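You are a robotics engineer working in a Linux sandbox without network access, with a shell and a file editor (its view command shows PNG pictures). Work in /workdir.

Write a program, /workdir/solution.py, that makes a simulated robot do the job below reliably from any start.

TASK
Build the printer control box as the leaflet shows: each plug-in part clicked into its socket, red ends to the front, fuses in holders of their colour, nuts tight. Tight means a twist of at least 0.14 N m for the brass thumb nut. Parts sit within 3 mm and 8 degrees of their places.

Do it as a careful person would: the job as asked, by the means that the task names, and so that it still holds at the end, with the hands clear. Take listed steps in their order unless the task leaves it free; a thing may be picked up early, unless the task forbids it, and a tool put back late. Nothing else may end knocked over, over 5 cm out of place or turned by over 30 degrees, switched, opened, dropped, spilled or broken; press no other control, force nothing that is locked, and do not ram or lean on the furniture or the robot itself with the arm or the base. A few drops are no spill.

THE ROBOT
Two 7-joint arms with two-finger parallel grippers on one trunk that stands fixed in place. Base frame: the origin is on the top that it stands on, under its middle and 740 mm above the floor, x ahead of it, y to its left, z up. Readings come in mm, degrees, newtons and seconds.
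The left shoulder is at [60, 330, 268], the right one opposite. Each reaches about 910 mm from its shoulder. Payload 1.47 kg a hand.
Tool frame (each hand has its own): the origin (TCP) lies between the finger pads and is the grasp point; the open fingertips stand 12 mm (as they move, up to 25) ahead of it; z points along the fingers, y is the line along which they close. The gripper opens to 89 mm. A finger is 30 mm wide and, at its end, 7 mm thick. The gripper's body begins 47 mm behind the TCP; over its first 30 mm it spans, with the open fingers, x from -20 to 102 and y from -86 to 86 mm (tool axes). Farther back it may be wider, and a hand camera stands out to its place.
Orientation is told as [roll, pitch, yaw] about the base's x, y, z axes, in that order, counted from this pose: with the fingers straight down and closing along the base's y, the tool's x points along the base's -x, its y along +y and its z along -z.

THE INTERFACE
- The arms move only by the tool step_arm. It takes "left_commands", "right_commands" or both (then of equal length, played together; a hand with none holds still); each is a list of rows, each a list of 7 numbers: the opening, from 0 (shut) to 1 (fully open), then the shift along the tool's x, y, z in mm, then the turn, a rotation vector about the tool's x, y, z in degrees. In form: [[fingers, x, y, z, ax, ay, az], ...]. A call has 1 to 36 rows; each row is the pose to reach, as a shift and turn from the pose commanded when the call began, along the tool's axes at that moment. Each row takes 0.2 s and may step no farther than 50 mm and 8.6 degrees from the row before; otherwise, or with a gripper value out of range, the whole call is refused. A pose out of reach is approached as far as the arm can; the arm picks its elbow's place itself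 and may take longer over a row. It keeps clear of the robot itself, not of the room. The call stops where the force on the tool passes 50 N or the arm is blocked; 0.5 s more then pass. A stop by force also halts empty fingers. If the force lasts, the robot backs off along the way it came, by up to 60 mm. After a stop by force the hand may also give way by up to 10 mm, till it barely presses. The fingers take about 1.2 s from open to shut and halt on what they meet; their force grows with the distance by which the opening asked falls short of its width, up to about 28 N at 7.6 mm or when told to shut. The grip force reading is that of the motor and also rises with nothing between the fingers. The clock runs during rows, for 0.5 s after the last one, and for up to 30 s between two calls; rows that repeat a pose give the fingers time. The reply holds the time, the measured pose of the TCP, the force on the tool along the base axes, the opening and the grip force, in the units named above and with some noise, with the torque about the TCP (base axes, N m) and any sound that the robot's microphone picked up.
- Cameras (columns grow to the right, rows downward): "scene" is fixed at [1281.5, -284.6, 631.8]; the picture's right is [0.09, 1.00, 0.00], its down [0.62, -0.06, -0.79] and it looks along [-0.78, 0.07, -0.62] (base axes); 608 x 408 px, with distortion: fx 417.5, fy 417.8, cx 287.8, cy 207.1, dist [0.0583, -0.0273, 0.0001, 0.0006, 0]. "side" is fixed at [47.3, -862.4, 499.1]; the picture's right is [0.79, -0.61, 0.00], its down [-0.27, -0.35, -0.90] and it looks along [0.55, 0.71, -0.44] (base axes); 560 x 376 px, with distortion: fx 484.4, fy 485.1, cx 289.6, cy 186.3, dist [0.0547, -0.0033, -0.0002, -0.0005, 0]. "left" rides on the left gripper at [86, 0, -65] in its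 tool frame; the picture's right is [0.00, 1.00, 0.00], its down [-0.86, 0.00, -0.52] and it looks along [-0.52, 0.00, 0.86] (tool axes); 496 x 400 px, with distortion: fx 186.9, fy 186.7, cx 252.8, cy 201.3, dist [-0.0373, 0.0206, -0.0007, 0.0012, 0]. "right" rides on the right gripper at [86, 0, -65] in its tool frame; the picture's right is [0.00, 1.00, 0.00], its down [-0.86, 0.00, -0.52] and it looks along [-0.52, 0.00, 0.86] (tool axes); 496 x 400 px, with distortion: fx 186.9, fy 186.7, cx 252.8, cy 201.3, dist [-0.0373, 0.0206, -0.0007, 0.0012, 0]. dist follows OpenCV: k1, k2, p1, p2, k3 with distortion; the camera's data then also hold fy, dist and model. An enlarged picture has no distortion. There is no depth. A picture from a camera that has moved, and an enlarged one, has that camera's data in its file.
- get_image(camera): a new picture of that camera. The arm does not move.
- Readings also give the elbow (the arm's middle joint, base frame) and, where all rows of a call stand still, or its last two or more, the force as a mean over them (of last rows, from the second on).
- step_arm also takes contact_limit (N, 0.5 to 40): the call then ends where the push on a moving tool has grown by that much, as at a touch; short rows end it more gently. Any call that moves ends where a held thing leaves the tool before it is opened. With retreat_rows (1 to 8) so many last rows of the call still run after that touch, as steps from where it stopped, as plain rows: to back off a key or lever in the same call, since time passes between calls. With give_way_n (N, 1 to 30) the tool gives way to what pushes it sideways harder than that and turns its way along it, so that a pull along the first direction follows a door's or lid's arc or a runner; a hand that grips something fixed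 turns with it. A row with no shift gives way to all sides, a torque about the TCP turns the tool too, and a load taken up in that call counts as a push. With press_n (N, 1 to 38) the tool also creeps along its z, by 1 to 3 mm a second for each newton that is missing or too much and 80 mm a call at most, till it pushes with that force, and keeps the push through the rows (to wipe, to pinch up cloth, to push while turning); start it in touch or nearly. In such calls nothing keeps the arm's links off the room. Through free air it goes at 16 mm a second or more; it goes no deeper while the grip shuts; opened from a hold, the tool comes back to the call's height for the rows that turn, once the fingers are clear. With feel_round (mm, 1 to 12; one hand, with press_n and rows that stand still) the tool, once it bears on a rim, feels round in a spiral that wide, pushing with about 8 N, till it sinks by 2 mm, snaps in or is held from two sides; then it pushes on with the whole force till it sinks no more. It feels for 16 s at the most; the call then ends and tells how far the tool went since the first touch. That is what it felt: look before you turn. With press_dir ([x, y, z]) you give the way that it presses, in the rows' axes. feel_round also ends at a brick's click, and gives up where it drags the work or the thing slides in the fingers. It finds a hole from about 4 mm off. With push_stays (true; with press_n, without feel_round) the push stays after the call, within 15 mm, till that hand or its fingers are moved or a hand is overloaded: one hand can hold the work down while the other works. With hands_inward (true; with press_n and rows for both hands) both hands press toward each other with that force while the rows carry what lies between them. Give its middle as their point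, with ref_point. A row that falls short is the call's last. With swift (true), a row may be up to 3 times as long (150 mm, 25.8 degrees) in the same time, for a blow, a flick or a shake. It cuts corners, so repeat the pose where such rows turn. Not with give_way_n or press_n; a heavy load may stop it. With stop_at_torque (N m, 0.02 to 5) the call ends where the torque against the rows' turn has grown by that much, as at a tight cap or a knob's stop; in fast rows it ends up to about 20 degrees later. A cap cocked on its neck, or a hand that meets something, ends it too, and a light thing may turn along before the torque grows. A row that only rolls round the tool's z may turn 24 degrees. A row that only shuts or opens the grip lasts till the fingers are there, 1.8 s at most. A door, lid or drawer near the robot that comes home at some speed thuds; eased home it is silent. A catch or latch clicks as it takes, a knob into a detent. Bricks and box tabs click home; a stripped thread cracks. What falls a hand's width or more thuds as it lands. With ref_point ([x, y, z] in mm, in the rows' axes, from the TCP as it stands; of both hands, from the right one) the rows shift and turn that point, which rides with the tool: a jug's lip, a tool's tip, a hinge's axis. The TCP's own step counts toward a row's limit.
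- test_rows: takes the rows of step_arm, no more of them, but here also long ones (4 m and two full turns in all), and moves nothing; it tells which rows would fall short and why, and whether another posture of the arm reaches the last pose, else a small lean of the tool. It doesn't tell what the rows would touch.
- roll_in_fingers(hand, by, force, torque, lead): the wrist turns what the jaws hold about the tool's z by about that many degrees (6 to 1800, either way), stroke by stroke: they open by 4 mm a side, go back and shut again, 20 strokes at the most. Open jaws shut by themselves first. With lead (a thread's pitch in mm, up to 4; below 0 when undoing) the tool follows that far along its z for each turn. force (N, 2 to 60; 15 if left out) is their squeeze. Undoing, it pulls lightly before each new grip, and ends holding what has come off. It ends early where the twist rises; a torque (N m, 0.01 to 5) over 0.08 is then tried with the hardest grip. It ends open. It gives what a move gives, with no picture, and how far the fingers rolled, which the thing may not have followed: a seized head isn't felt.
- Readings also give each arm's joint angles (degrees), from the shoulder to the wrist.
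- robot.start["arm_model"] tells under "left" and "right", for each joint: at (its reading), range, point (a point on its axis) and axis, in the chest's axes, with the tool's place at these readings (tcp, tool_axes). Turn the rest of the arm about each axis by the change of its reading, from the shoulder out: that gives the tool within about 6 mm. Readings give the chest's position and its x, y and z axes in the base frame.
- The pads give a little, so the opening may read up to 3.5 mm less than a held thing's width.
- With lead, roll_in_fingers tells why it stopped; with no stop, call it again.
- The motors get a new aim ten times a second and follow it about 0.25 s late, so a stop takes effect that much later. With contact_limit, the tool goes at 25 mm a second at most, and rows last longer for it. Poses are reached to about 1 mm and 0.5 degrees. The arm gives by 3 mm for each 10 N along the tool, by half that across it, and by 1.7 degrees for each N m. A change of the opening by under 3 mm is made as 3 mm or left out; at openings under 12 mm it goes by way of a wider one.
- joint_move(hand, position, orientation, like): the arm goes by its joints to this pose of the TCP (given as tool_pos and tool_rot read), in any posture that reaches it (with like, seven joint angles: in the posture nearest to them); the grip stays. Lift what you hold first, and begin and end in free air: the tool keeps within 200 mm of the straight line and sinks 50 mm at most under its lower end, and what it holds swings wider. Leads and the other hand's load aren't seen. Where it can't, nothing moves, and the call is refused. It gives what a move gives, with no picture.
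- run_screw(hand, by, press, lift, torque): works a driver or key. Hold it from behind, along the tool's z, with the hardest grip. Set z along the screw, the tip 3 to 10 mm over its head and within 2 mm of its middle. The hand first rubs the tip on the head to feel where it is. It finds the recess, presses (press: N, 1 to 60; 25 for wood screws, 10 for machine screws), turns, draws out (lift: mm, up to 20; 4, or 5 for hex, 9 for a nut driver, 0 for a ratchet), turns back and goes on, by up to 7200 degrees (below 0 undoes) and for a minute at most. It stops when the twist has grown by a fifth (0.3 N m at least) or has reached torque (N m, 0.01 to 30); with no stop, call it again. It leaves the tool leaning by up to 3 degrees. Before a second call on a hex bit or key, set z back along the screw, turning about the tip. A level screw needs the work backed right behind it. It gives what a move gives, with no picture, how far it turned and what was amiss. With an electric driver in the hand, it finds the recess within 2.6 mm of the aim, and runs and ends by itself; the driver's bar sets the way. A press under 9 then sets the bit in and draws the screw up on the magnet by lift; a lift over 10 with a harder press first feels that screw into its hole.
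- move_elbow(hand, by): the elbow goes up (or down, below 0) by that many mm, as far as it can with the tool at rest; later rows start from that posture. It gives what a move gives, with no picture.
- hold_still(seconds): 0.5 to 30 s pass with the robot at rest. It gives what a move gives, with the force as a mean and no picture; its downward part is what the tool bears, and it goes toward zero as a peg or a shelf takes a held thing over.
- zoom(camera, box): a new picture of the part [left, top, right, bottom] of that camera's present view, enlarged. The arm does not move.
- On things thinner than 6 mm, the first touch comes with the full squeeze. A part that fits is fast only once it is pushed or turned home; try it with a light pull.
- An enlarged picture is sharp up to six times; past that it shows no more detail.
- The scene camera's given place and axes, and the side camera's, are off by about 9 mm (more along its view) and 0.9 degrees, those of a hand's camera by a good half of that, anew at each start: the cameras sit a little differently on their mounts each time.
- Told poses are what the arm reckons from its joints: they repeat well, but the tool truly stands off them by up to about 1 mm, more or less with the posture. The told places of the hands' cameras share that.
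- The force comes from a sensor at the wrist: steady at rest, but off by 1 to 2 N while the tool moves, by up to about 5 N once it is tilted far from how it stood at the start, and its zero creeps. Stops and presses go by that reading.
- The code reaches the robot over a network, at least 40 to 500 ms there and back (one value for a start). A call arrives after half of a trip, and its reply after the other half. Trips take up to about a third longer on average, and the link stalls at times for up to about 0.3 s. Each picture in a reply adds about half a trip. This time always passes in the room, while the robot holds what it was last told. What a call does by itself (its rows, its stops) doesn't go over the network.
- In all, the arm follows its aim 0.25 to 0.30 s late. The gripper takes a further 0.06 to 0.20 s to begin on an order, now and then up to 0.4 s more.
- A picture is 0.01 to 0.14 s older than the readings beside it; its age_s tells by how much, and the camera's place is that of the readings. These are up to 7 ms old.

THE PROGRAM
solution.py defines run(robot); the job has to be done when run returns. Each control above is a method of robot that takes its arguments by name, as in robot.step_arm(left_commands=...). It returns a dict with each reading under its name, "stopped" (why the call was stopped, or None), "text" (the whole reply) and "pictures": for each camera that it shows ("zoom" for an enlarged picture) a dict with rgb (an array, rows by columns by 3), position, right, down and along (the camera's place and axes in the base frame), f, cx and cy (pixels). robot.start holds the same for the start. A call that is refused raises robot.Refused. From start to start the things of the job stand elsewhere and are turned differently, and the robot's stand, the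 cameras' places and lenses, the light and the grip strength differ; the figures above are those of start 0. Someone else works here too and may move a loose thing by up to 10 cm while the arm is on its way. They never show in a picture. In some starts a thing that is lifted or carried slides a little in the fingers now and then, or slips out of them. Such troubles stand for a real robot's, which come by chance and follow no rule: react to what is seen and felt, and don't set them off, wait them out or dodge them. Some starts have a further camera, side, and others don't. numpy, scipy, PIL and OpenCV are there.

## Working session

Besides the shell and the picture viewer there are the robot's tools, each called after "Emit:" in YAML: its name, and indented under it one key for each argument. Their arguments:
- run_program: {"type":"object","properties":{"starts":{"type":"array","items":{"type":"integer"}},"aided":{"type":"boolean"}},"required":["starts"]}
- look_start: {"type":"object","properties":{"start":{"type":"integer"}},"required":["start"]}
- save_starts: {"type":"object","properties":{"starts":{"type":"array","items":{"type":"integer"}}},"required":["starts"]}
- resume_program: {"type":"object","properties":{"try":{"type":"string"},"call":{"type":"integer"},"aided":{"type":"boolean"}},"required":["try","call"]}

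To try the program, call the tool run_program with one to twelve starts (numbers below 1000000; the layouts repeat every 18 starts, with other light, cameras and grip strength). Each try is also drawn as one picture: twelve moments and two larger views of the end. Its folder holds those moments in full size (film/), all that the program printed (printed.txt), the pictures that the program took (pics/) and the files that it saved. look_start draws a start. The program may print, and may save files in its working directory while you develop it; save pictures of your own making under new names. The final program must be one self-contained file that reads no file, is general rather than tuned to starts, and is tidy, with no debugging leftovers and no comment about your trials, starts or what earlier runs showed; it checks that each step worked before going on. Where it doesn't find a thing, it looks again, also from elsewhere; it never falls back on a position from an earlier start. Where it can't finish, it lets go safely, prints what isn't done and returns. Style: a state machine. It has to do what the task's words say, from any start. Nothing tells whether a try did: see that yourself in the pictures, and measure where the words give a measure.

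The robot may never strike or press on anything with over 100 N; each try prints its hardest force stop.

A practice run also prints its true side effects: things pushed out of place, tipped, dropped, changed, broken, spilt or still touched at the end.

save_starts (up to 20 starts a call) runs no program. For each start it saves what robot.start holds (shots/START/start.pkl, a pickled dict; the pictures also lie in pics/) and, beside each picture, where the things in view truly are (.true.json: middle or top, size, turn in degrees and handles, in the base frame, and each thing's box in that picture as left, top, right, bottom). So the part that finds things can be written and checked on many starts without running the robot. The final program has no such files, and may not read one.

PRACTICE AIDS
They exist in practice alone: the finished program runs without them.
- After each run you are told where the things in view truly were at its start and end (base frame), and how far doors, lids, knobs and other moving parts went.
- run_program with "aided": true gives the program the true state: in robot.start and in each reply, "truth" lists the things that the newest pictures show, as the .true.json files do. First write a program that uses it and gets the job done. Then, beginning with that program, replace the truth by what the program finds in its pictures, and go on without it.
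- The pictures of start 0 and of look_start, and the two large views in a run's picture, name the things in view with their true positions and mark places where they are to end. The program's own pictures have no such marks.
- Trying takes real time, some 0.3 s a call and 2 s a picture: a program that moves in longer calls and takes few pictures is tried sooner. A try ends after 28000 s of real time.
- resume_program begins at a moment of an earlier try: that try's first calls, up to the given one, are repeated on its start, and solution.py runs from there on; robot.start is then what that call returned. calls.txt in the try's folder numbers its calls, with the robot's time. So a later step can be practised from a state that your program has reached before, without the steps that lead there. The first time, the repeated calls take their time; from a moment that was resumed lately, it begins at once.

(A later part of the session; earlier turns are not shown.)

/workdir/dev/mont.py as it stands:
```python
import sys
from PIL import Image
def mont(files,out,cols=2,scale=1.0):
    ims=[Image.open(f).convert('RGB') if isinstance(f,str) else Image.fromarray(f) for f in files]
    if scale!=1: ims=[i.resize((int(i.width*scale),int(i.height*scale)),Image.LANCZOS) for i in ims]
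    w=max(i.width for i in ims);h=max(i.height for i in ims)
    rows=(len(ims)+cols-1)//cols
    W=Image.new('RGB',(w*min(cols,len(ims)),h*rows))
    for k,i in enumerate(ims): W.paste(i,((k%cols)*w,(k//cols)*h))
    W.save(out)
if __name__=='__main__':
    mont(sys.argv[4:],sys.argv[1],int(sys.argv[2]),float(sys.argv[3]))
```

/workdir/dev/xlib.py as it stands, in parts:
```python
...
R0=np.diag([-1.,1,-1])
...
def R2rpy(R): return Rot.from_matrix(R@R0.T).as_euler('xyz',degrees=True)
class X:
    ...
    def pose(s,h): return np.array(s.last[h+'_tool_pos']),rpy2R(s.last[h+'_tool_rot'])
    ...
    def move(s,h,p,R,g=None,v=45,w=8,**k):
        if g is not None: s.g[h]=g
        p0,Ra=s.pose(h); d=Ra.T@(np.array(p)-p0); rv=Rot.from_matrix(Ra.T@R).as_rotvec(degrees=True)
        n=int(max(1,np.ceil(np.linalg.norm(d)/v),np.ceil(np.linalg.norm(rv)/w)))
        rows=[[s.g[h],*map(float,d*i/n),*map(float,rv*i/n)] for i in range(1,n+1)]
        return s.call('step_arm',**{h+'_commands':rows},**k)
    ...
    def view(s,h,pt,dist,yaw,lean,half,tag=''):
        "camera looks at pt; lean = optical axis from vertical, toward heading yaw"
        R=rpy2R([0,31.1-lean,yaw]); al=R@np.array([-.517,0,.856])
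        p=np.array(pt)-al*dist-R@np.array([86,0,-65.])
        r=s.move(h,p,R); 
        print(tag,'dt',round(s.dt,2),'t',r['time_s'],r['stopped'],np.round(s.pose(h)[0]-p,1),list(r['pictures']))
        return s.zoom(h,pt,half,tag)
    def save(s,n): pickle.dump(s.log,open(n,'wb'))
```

View /workdir/pics/a.png

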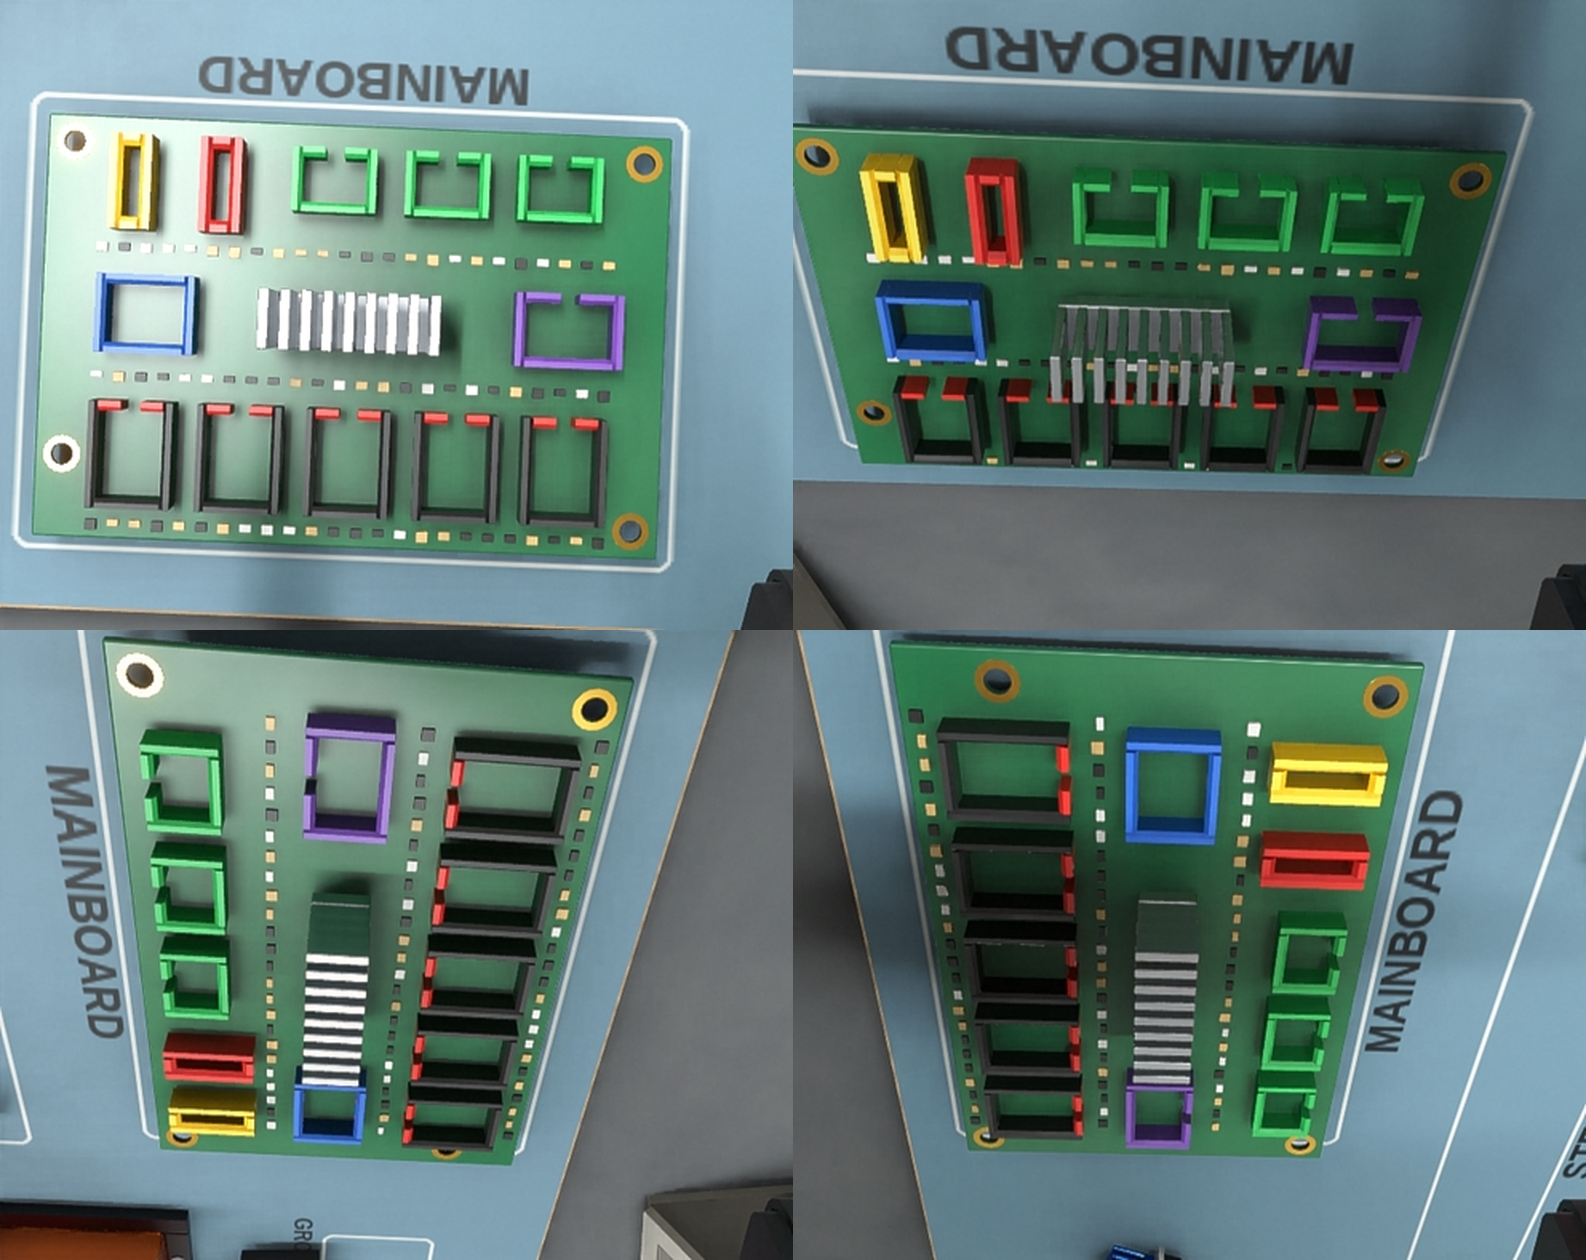

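View /workdir/pics/b.png

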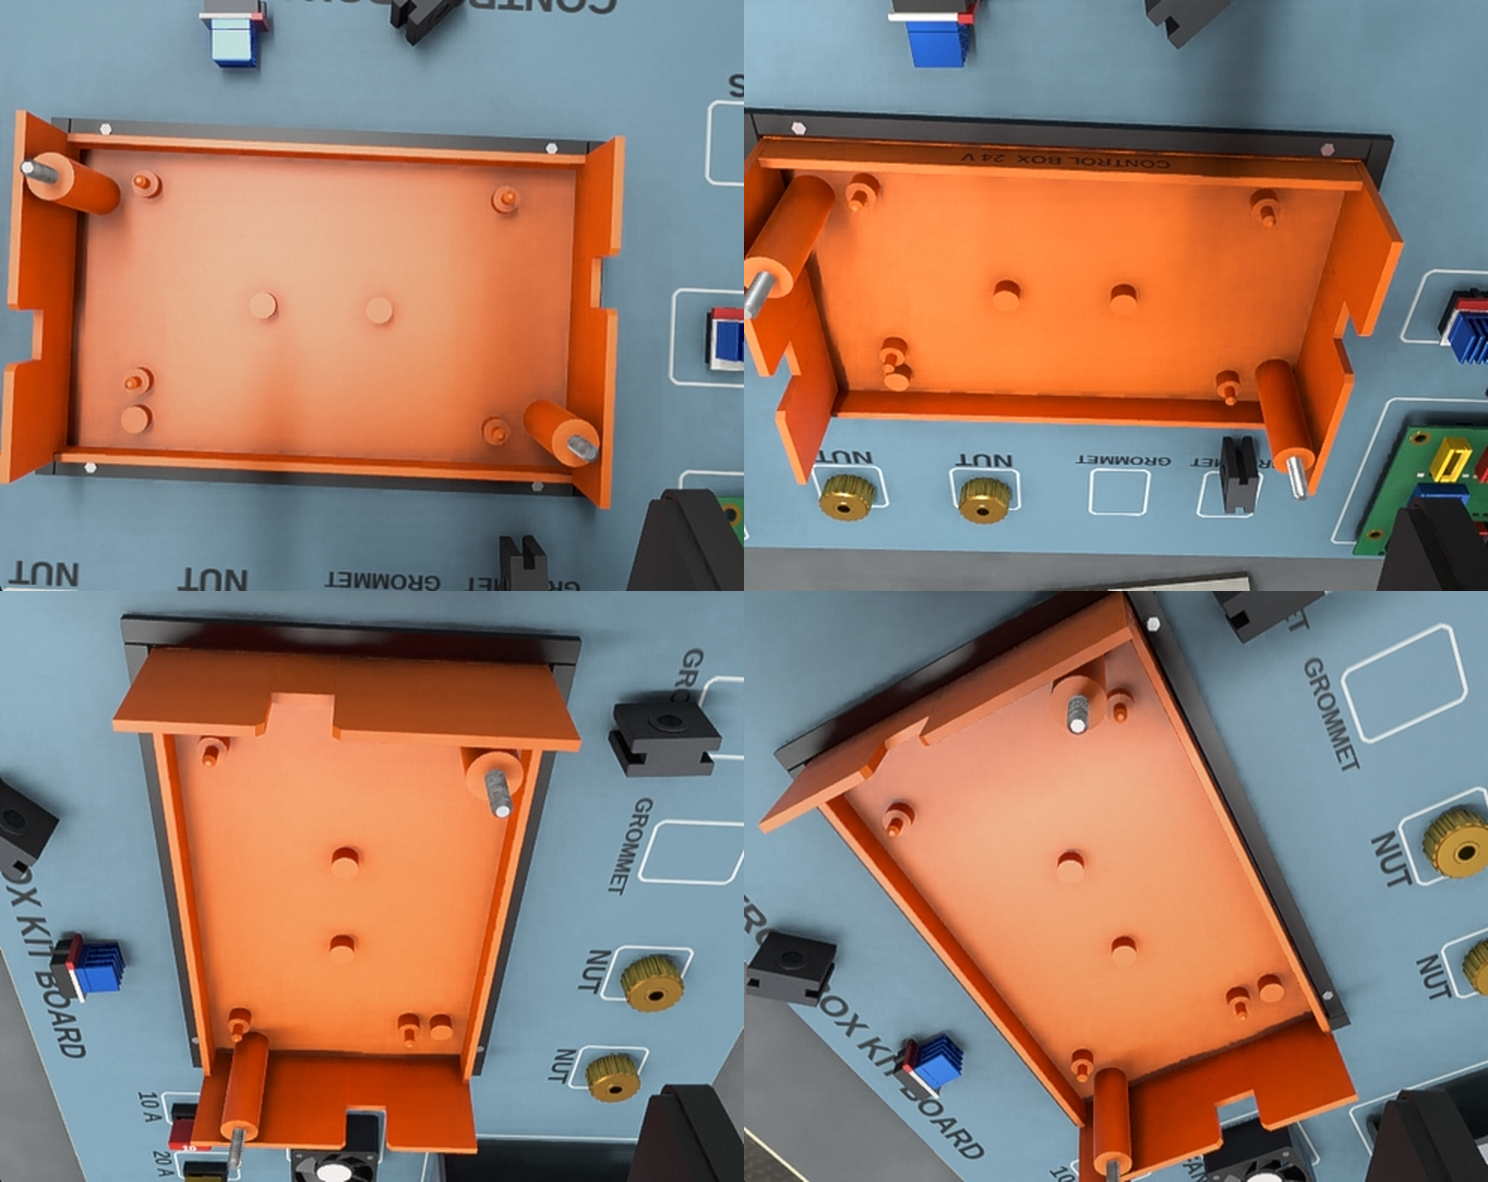

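```bash
cd /workdir && cat runs/004_start0/calls.txt | head -20; cat dev/xlib.py > solution.py; cat >> solution.py <<'EOF'
def run(robot):
    x=X(robot); h='right'
    r=x.move('left',[400,-20,380],R0); r=x.move('left',[330,290,400],R0)
    r=x.move(h,[400,-250,280],R0)
    V=[(0,0),(0,50),(60,50),(120,50),(180,50),(90,0)]
    V2=[(0,20),(0,55),(45,50),(90,50),(-45,45)]
    for tag,pt,d,half,VV in [('drv_up',[390,-199,23],150,25,V),('drv_side',[262,-249,19],150,25,[(90,0),(90,50),(150,50),(210,50),(20,30)]),
                     ('term',[353,-320,18],150,25,V+[(-45,50)]),('grom',[496,-316,23],150,25,V),('drv2',[562,-306,19],150,25,V),
                     ('nut',[553,-120,18],170,25,[(0,0),(0,50),(90,40)]),
                     ('fuse',[665,-281,22],150,25,V2),('fan',[680,-215,25],170,40,V2),('wifi',[748,-332,21],150,25,V2),
                     ('lid',[782,-116,40],260,125,[(0,35),(30,40),(60,40),(20,55)]),('guard',[820,-325,15],200,45,[(0,55),(25,60),(-25,60)])]:
        p,R=x.pose(h); x.move(h,[p[0],p[1],max(p[2],130)],R)
        for yaw,lean in VV:
            x.view(h,pt,d+(25 if lean>30 else 10),yaw,lean,half,tag)
    x.save('log1.pkl')
EOF
sed -i 's/        print(tag,.dt.*/        if r["stopped"] or np.linalg.norm(s.pose(h)[0]-p)>3: print(tag,yaw,lean,r["stopped"],np.round(s.pose(h)[0]-p,1))/' solution.py dev/xlib.py
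```

```text
1 1.4 s step_arm
2 4.9 s step_arm
3 7.5 s step_arm
4 9.6 s step_arm
5 10.0 s zoom
6 14.6 s step_arm
7 15.0 s zoom
8 15.8 s zoom
9 16.5 s zoom
10 17.2 s zoom
11 17.9 s zoom
12 20.5 s step_arm
13 21.0 s zoom
14 21.7 s zoom
15 22.3 s zoom
16 23.0 s zoom
17 23.7 s zoom
18 27.4 s step_arm
19 27.9 s zoom
20 29.2 s step_arm
```

Emit:
run_program:
  starts: [0]
  aided: true

```text
start 0: the program ran to its end; ended at 186 s after 124 calls; force stops 0; side effects: none; picture: runs/005_start0/film.png
truly, at the start (base frame, mm): green mainboard middle [332.0, -96.0, 31.0], turned -2.0 degrees; cable grommet middle [464.0, -117.0, 23.0], turned 2.0 degrees; cable grommet middle [496.0, -316.0, 23.0], turned 134.0 degrees; control box lid middle [782.0, -116.0, 33.0], turned -2.0 degrees; stepper driver middle [198.0, -90.0, 19.0], turned 69.0 degrees; stepper driver middle [262.0, -249.0, 19.0], turned 11.0 degrees; stepper driver middle [260.0, -345.0, 7.0], turned 137.0 degrees; stepper driver middle [562.0, -306.0, 19.0], turned 90.0 degrees; stepper driver middle [390.0, -199.0, 23.0], turned -2.0 degrees; terminal block middle [175.0, -200.0, 18.0], turned -14.0 degrees; terminal block middle [353.0, -320.0, 18.0], turned -44.0 degrees; terminal block middle [360.0, -201.0, 18.0], turned 61.0 degrees; red fuse middle [665.0, -281.0, 22.0], turned -2.0 degrees; yellow fuse middle [715.0, -283.0, 22.0], turned -2.0 degrees; wifi module middle [748.0, -332.0, 21.0], turned 45.0 degrees; blue relay middle [914.0, -277.0, 9.0], turned -97.0 degrees
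truly, at the end (base frame, mm): green mainboard middle [332.0, -96.0, 31.0], turned -2.0 degrees; cable grommet middle [464.0, -117.0, 23.0], turned 2.0 degrees; cable grommet middle [496.0, -316.0, 23.0], turned 134.0 degrees; control box lid middle [782.0, -116.0, 33.0], turned -2.0 degrees; stepper driver middle [198.0, -90.0, 19.0], turned 69.0 degrees; stepper driver middle [262.0, -249.0, 19.0], turned 11.0 degrees; stepper driver middle [260.0, -345.0, 7.0], turned 137.0 degrees; stepper driver middle [562.0, -306.0, 19.0], turned 90.0 degrees; stepper driver middle [390.0, -199.0, 23.0], turned -2.0 degrees; terminal block middle [175.0, -200.0, 18.0], turned -14.0 degrees; terminal block middle [353.0, -320.0, 18.0], turned -44.0 degrees; terminal block middle [360.0, -201.0, 18.0], turned 61.0 degrees; red fuse middle [665.0, -281.0, 22.0], turned -2.0 degrees; yellow fuse middle [715.0, -283.0, 22.0], turned -2.0 degrees; wifi module middle [748.0, -332.0, 21.0], turned 45.0 degrees; blue relay middle [914.0, -277.0, 9.0], turned -97.0 degrees
term 60 50 None [-6.1 11.6 -0.3]
term 120 50 None [-37.8  12.2   1. ]
term 180 50 None [-52.5 -15.3   0.9]
term 90 0 None [ -7.9 -14.5   6.9]
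grom 60 50 None [-5.2  9.3  0.1]
grom 120 50 None [-36.9   9.1   0.1]
grom 180 50 None [-52.7 -18.4   0.1]
grom 90 0 None [-20.3 -56.2  15.9]
drv2 60 50 None [-4.9  8.4 -0.5]
drv2 120 50 None [-36.7   8.6  -0.5]
drv2 180 50 None [-52.5 -18.9  -0.5]
drv2 90 0 None [-20.2 -57.9  18.5]
nut 90 40 None [-14.5   9.8  -2.8]
fuse 45 50 None [-1.3  3.6 -0.2]
fuse 90 50 None [-23.9  12.7  -0.3]
fan 90 50 None [-34.   15.    0.5]
wifi 0 20 None [-19.3  25.7   7.1]
wifi 45 50 None [-5.6  7.2 -1.3]
wifi 90 50 None [-28.   16.6  -1.3]
lid 60 40 None [-23.9  24.6   0.2]
```

```bash
cd /workdir && python3 -c "
import pickle,sys,numpy as np
sys.path.insert(0,'dev')
from mont import mont
from xlib import *
L=pickle.load(open('runs/005_start0/log1.pkl','rb'))
for i,d in enumerate(L): 
    if d['tag'] in('term','fan'): print(i,d['tag'],d['tool'][0],R2rpy(d['tool'][1]).round(1),d['q'])
mont([d['rgb'][40:350,90:410] for d in L if d['tag'] in ('drv_up','drv_side','term')],'pics/a.png',6,1)
mont([d['rgb'][40:350,90:410] for d in L if d['tag'] in ('grom','nut','fuse','wifi')],'pics/b.png',5,1)
"
```

```text
11 term [ 394.  -319.9   77.8] [-0.3 31.3 -0.1] [118.6, -30.8, -113.5, 125.8, -23.7, 76.5, -157.2]
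12 term [ 320.4 -319.4   96.7] [ -0.1 -18.9   0.4] [31.4, -57.2, -49.7, 180.0, -64.3, 41.8, -139.5]
13 term [ 331.  -335.9   96.5] [  0.2 -19.   35.8] [50.5, -115.8, -82.1, 171.1, -87.9, 97.7, -175.7]
14 term [ 331.1 -335.3   97.8] [  0.1 -18.9  36.2] [51.1, -115.6, -81.5, 170.9, -87.4, 97.7, -175.6]
15 term [ 332.2 -335.3   97.7] [  0.1 -18.9  36.2] [51.4, -115.5, -81.5, 170.7, -87.5, 97.7, -175.5]
16 term [ 345.1 -294.5   84.8] [-4.9 16.8 72.7] [112.1, -115.7, -70.2, 152.0, -89.4, 138.9, -175.3]
17 term [ 331.  -297.6   96.3] [ -0.  -19.2 -44.8] [89.9, -94.6, -69.4, 167.3, -87.9, 108.8, -61.4]
38 fan [ 690.1 -214.9  113.5] [ 0.1 11.5 -0.4] [161.0, -81.6, -86.4, 51.0, -79.1, 107.6, -145.6]
39 fan [ 625.  -215.8  111.4] [ -0.2 -24.    0.5] [122.9, -85.7, -84.1, 118.2, -104.6, 81.8, -117.9]
40 fan [ 646.3 -247.2  117.3] [ -0.2 -19.2  43.2] [120.6, -89.6, -82.1, 107.0, -89.0, 78.3, -175.2]
41 fan [ 646.  -247.   117.1] [ -0.3 -19.3  43.2] [120.8, -91.2, -81.1, 107.2, -90.4, 79.7, -175.0]
42 fan [ 652.1 -187.3  120.2] [  0.1 -13.8 -44.9] [143.8, -80.2, -84.8, 93.4, -93.5, 97.4, -78.4]
```

View /workdir/pics/a.png

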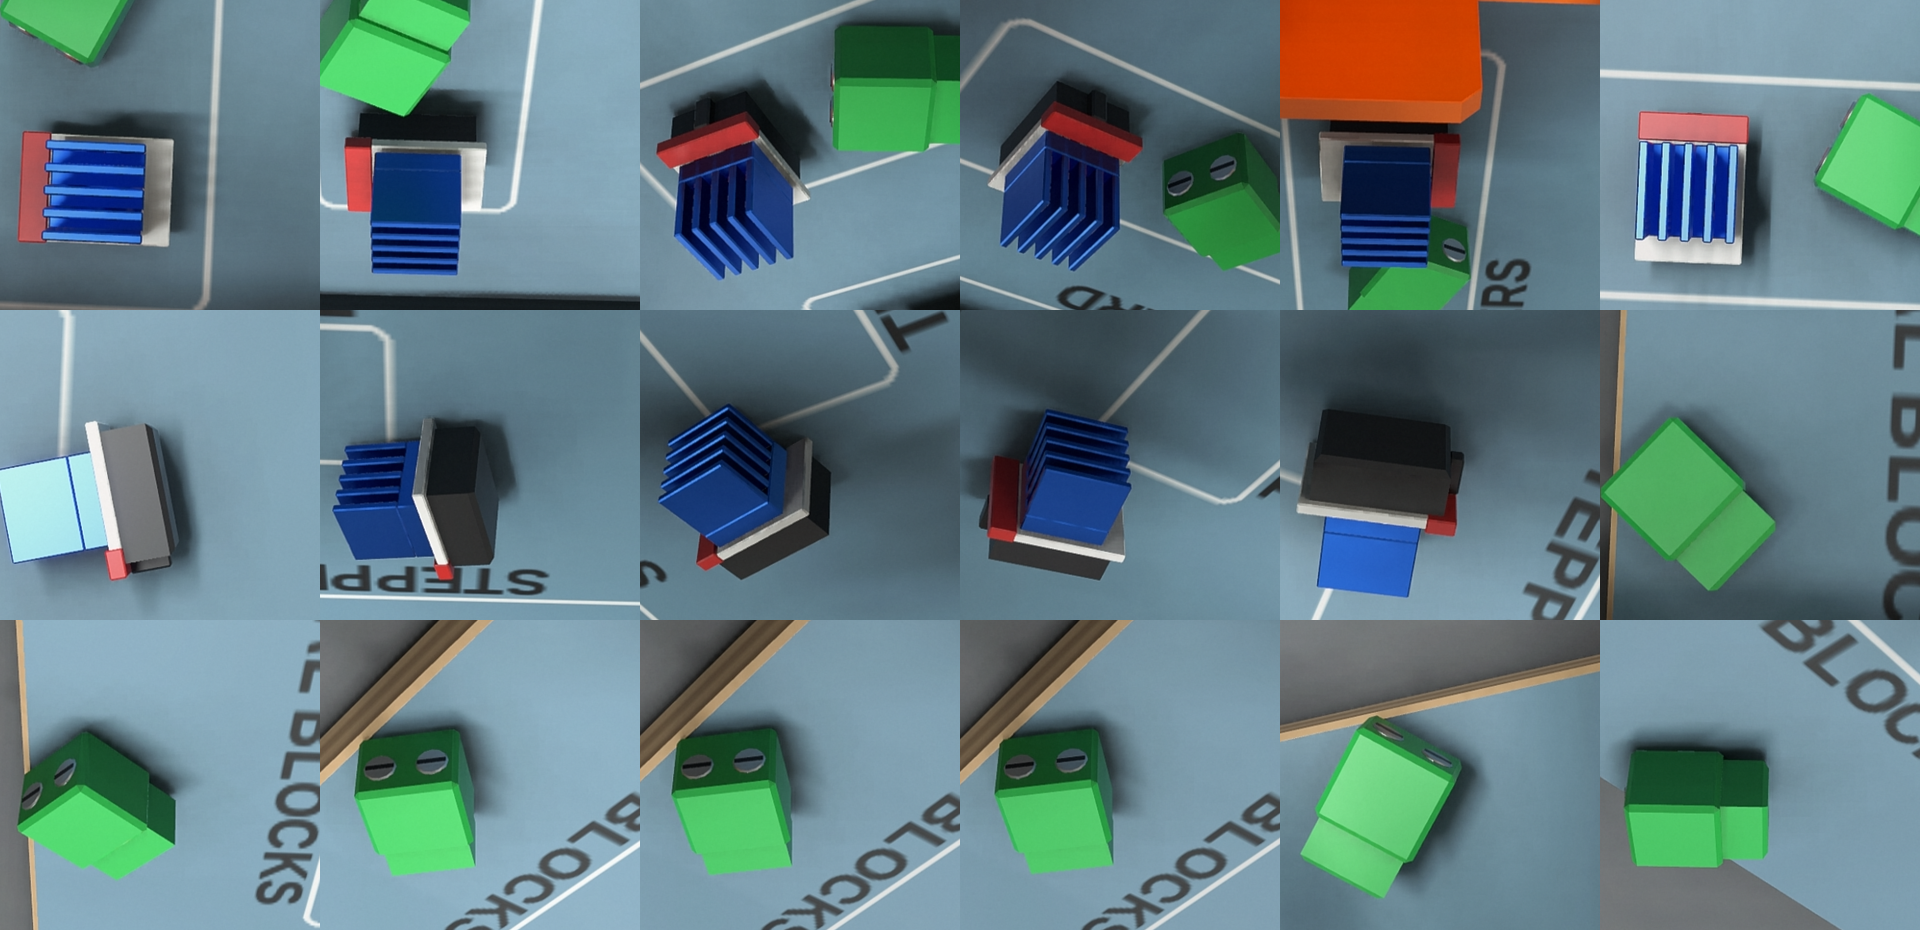

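View /workdir/pics/b.png

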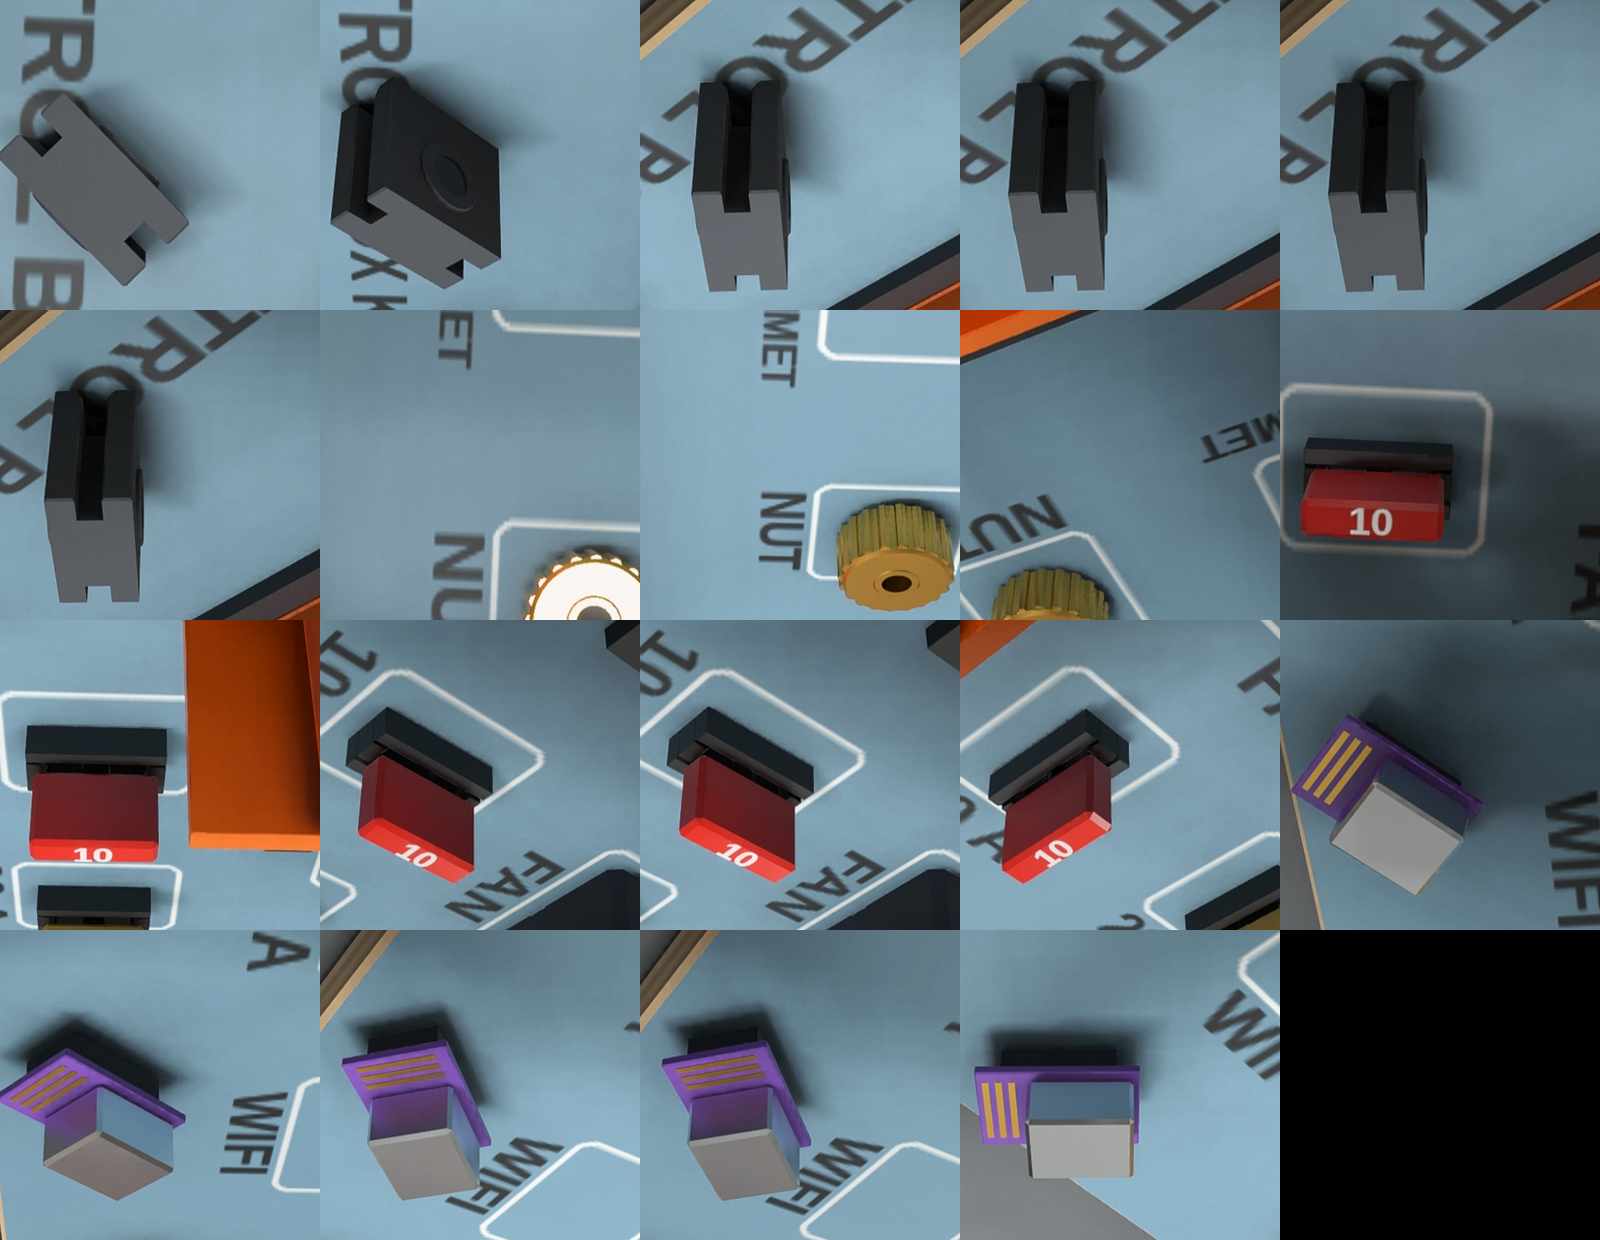

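```bash
cd /workdir && python3 -c "
import pickle,sys,numpy as np
sys.path.insert(0,'dev')
from mont import mont
L=pickle.load(open('runs/005_start0/log1.pkl','rb'))
print([(i,d['tag']) for i,d in enumerate(L)])
mont([L[i]['rgb'] for i in (38,39,42,48,49,51,52,53,54)],'pics/a.png',3,1.15)
"
```

```text
[(0, 'drv_up'), (1, 'drv_up'), (2, 'drv_up'), (3, 'drv_up'), (4, 'drv_up'), (5, 'drv_up'), (6, 'drv_side'), (7, 'drv_side'), (8, 'drv_side'), (9, 'drv_side'), (10, 'drv_side'), (11, 'term'), (12, 'term'), (13, 'term'), (14, 'term'), (15, 'term'), (16, 'term'), (17, 'term'), (18, 'grom'), (19, 'grom'), (20, 'grom'), (21, 'grom'), (22, 'grom'), (23, 'grom'), (24, 'drv2'), (25, 'drv2'), (26, 'drv2'), (27, 'drv2'), (28, 'drv2'), (29, 'drv2'), (30, 'nut'), (31, 'nut'), (32, 'nut'), (33, 'fuse'), (34, 'fuse'), (35, 'fuse'), (36, 'fuse'), (37, 'fuse'), (38, 'fan'), (39, 'fan'), (40, 'fan'), (41, 'fan'), (42, 'fan'), (43, 'wifi'), (44, 'wifi'), (45, 'wifi'), (46, 'wifi'), (47, 'wifi'), (48, 'lid'), (49, 'lid'), (50, 'lid'), (51, 'lid'), (52, 'guard'), (53, 'guard'), (54, 'guard')]
```

View /workdir/pics/a.png

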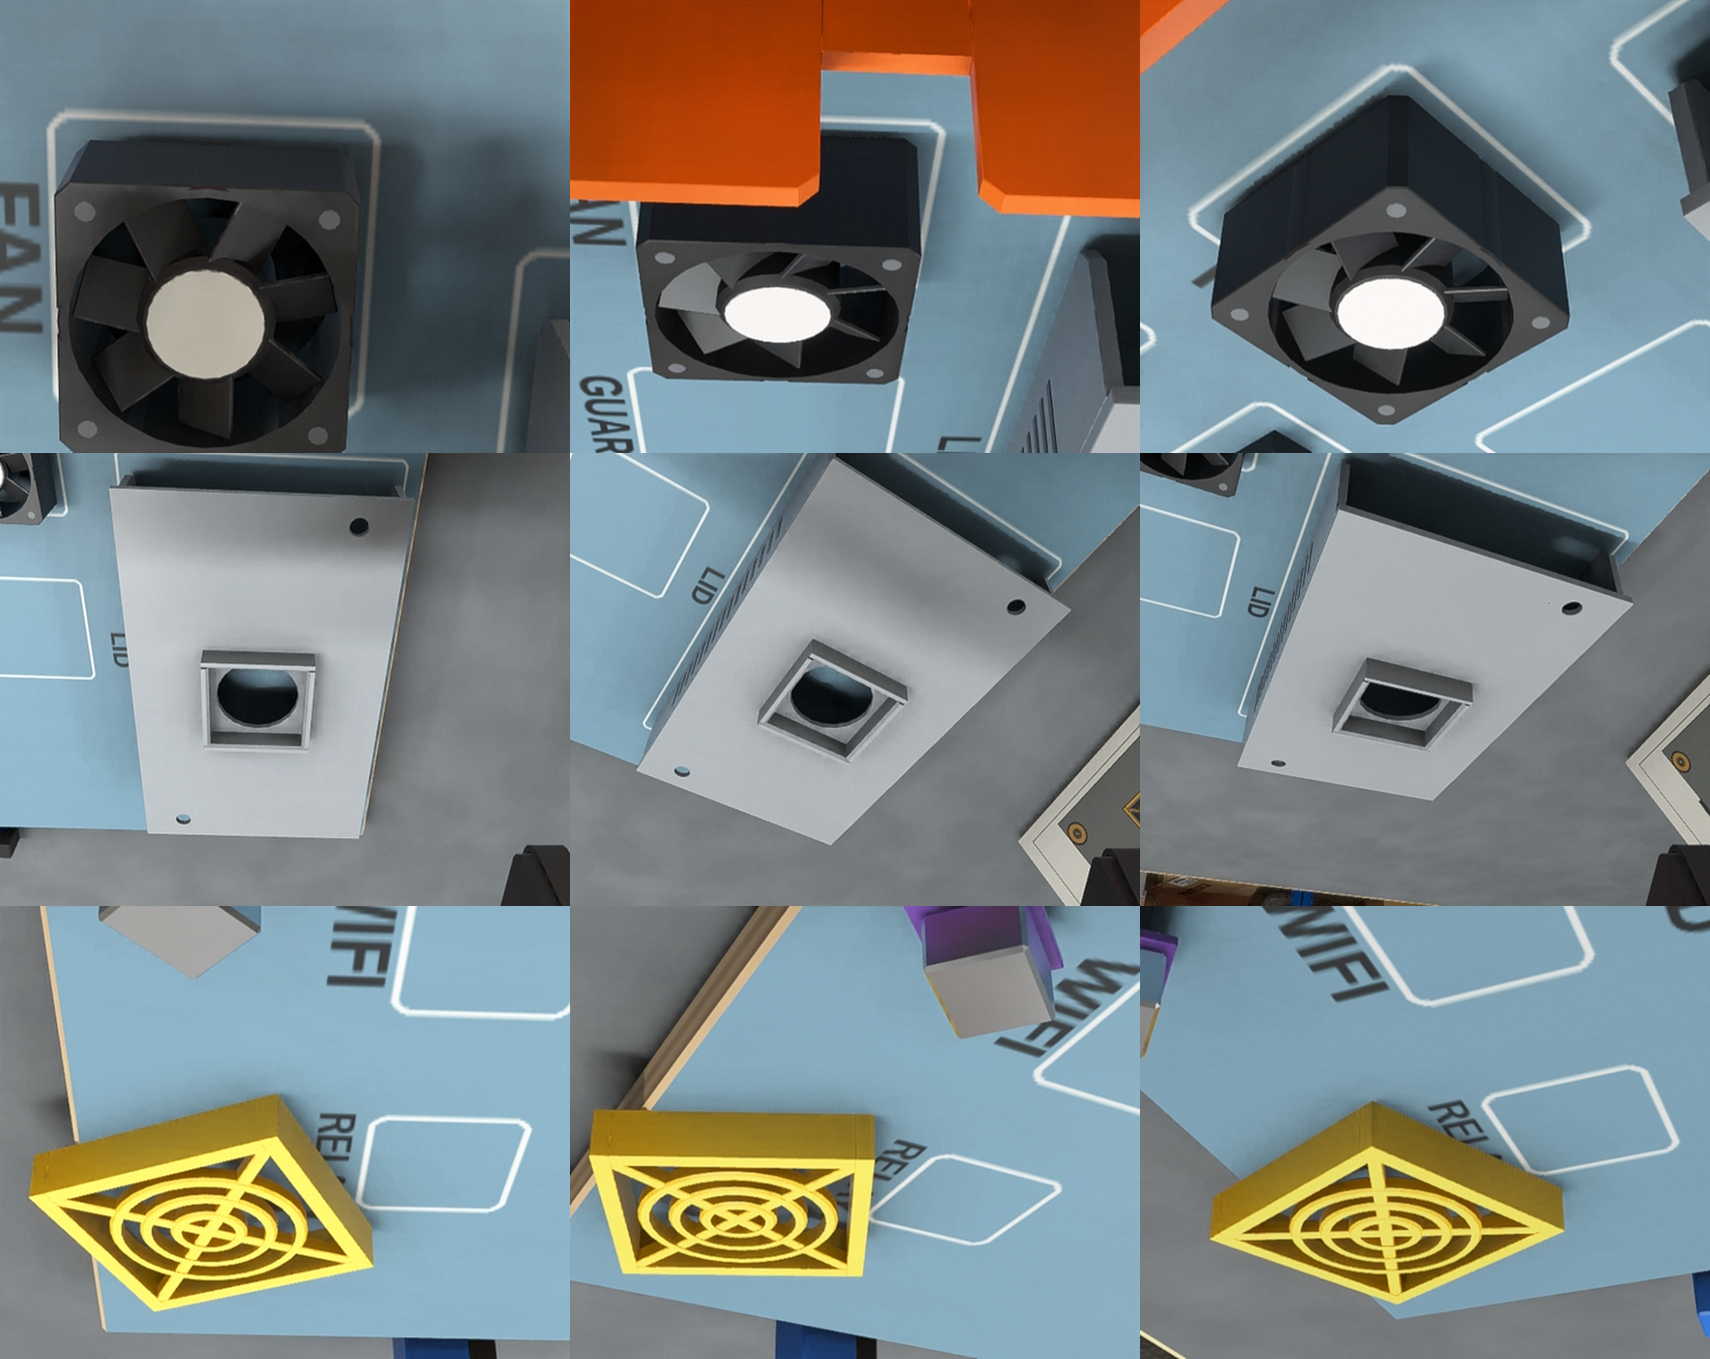

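```bash
cd /workdir
cat > dev/k0.py <<'EOF'
import pickle,numpy as np
from scipy.spatial.transform import Rotation as Rot
np.set_printoptions(precision=3,suppress=True,linewidth=150)
for s in (0,5):
  d=pickle.load(open(f'shots/{s}/start.pkl','rb'))
  for h in ('left','right'):
    m=d['arm_model'][h]; P=np.array(m['point']);A=np.array(m['axis']);R=np.eye(3);t=np.zeros(3)
    print(h)
    for i in range(7):
        print(R@P[i]+t,R@A[i])
        Ri=Rot.from_rotvec(A[i]/np.linalg.norm(A[i])*np.radians(-m['at'][i])).as_matrix()
        t=t+R@(P[i]-Ri@P[i]);R=R@Ri
    print(R@m['tcp']+t,(R@np.array(m['tool_axes']).T).T.ravel())
EOF
python3 dev/k0.py; python3 -c "import torch" ; python3 -c "import numba"; which gcc g++; pip list 2>/dev/null | head -40
```

```text
left
[ 60. 330.   0.] [ 0.  0. -1.]
[ 60. 330.   0.] [0. 1. 0.]
[ 60.029 330.024 293.041] [-0.  0. -1.]
[112.518 329.979 293.007] [0. 1. 0.]
[ 34.99  329.983 635.568] [ 0.  0. -1.]
[ 34.99  329.983 635.568] [0. 1. 0.]
[-40.955 330.048 732.589] [ 0.  0. -1.]
[-41.018 330.047 882.389] [-1.  0. -0. -0. -1. -0. -0. -0.  1.]
right
[  60. -330.    0.] [0. 0. 1.]
[  60. -330.    0.] [-0.  1.  0.]
[  59.97  -329.942  293.   ] [-0. -0.  1.]
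[ 112.479 -329.962  293.032] [ 0.  1. -0.]
[  34.997 -329.996  635.512] [0. 0. 1.]
[  34.997 -329.996  635.512] [ 0.  1. -0.]
[ -40.997 -329.973  732.51 ] [0. 0. 1.]
[ -40.943 -329.908  882.31 ] [-1. -0.  0.  0. -1.  0.  0.  0.  1.]
left
[ 60. 330.   0.] [ 0.  0. -1.]
[ 60. 330.   0.] [-0.  1.  0.]
[ 60.037 329.986 293.054] [-0.  0. -1.]
[112.551 330.034 293.055] [-0.  1.  0.]
[ 35.066 329.995 635.505] [ 0.  0. -1.]
[ 35.066 329.995 635.505] [-0.  1.  0.]
[-40.95  330.043 732.543] [ 0.  0. -1.]
[-40.959 330.111 882.343] [-1. -0. -0.  0. -1. -0. -0. -0.  1.]
right
[  60. -330.    0.] [0. 0. 1.]
[  60. -330.    0.] [-0.  1.  0.]
[  59.949 -329.995  293.07 ] [-0. -0.  1.]
[ 112.531 -329.995  293.047] [-0.  1.  0.]
[  35.025 -330.055  635.483] [ 0. -0.  1.]
[  35.025 -330.055  635.483] [-0.  1.  0.]
[ -41.023 -330.012  732.494] [ 0. -0.  1.]
[ -40.97  -329.997  882.295] [-1. -0.  0.  0. -1. -0.  0. -0.  1.]Traceback (most recent call last):
  File "<string>", line 1, in <module>
    import torch
ModuleNotFoundError: No module named 'torch'
Traceback (most recent call last):
  File "<string>", line 1, in <module>
    import numba
ModuleNotFoundError: No module named 'numba'
which: no gcc in (/usr/local/sbin:/usr/local/bin:/usr/sbin:/usr/bin:/sbin:/bin)
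which: no g++ in (/usr/local/sbin:/usr/local/bin:/usr/sbin:/usr/bin:/sbin:/bin)
```

Emit:
save_starts:
  starts: [18,19,20,36,38,1000,54321]

```text
shots/18: start.pkl, pics/000_scene.true.json, pics/000_right.true.json, pics/000_left.true.json, pics/000_side.true.json
shots/19: start.pkl, pics/000_scene.true.json, pics/000_right.true.json, pics/000_left.true.json, pics/000_side.true.json
shots/20: start.pkl, pics/000_scene.true.json, pics/000_right.true.json, pics/000_left.true.json, pics/000_side.true.json
shots/36: start.pkl, pics/000_scene.true.json, pics/000_right.true.json, pics/000_left.true.json, pics/000_side.true.json
shots/38: start.pkl, pics/000_scene.true.json, pics/000_right.true.json, pics/000_left.true.json, pics/000_side.true.json
shots/1000: start.pkl, pics/000_scene.true.json, pics/000_right.true.json, pics/000_left.true.json, pics/000_side.true.json
shots/54321: start.pkl, pics/000_scene.true.json, pics/000_right.true.json, pics/000_left.true.json, pics/000_side.true.json
```

```bash
cd /workdir && python3 -c "
import json,glob
for i in (18,36,19,20,38,1000,54321):
    seen={}
    for f in glob.glob(f'shots/{i}/pics/*.true.json'):
        for t in json.load(open(f))['things']:
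            seen[(t['name'],tuple(t['centre']))]=t
    print('---',i,i%18,json.load(open(f'shots/{i}/pics/000_scene.json'))['position'])
    print('; '.join(f\"{k[0].split()[-1] if 'fuse' not in k[0] else k[0].split()[0]} {[int(x) for x in k[1]]} y{int(t['yaw'])} t{t['tilt']}\" for k,t in sorted(seen.items())[:8]))
"
```

```text
--- 18 0 [555.5, -466.7, 1011.0]
relay [914, -277, 2] y-97 t90; grommet [464, -117, 16] y2 t0; grommet [496, -316, 16] y134 t0; lid [782, -116, 26] y-2 t0; mainboard [332, -96, 24] y-2 t0; red [665, -281, 15] y-2 t0; driver [198, -90, 12] y69 t95; driver [260, -345, 0] y137 t95
--- 36 0 [1464.2, -650.5, 852.5]
relay [914, -277, 5] y-97 t90; grommet [464, -117, 19] y2 t0; grommet [496, -316, 19] y134 t0; lid [782, -116, 29] y-2 t0; mainboard [332, -96, 27] y-2 t0; red [665, -281, 18] y-2 t0; driver [198, -90, 15] y69 t95; driver [260, -345, 3] y137 t95
--- 19 1 [1121.4, -662.1, 698.7]
relay [808, -411, 13] y-71 t90; grommet [478, -157, 17] y-45 t0; grommet [500, -79, 17] y46 t0; lid [790, -185, 27] y-9 t0; mainboard [346, -116, 25] y-9 t0; red [577, -340, 9] y42 t90; driver [129, -215, 1] y81 t95; driver [176, -181, 13] y-94 t95
--- 20 2 [939.1, 896.8, 681.2]
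relay [183, 209, 19] y-142 t90; grommet [606, 214, 23] y3 t0; grommet [614, 120, 6] y-8 t90; lid [295, 138, 33] y-169 t0; mainboard [737, 224, 31] y-169 t0; red [371, 326, 22] y-169 t0; driver [570, 380, 19] y86 t95; driver [687, 336, 19] y-117 t95
--- 38 2 [986.7, 873.2, 659.6]
relay [183, 209, 15] y-142 t90; grommet [606, 214, 18] y3 t0; grommet [614, 120, 1] y-8 t90; lid [295, 138, 29] y-169 t0; mainboard [737, 224, 26] y-169 t0; red [371, 326, 17] y-169 t0; driver [570, 380, 15] y86 t95; driver [687, 336, 15] y-117 t95
--- 1000 10 [1136.8, -445.5, 870.7]
relay [916, -282, 15] y5 t90; grommet [554, -96, 18] y170 t0; grommet [649, -279, 18] y117 t0; lid [898, -83, 29] y-179 t0; mainboard [364, -83, 27] y1 t0; red [699, -278, 10] y171 t90; driver [253, -267, 15] y153 t95; driver [315, -206, 15] y33 t95
--- 54321 15 [1113.3, -828.7, 649.1]
relay [785, -439, 3] y39 t90; grommet [452, -150, 19] y-103 t0; grommet [672, -103, 19] y-48 t0; lid [879, -168, 23] y-92 t6; mainboard [334, -116, 27] y-8 t0; red [647, -333, 18] y-8 t0; driver [173, -138, 15] y41 t95; driver [175, -288, 15] y37 t95
```

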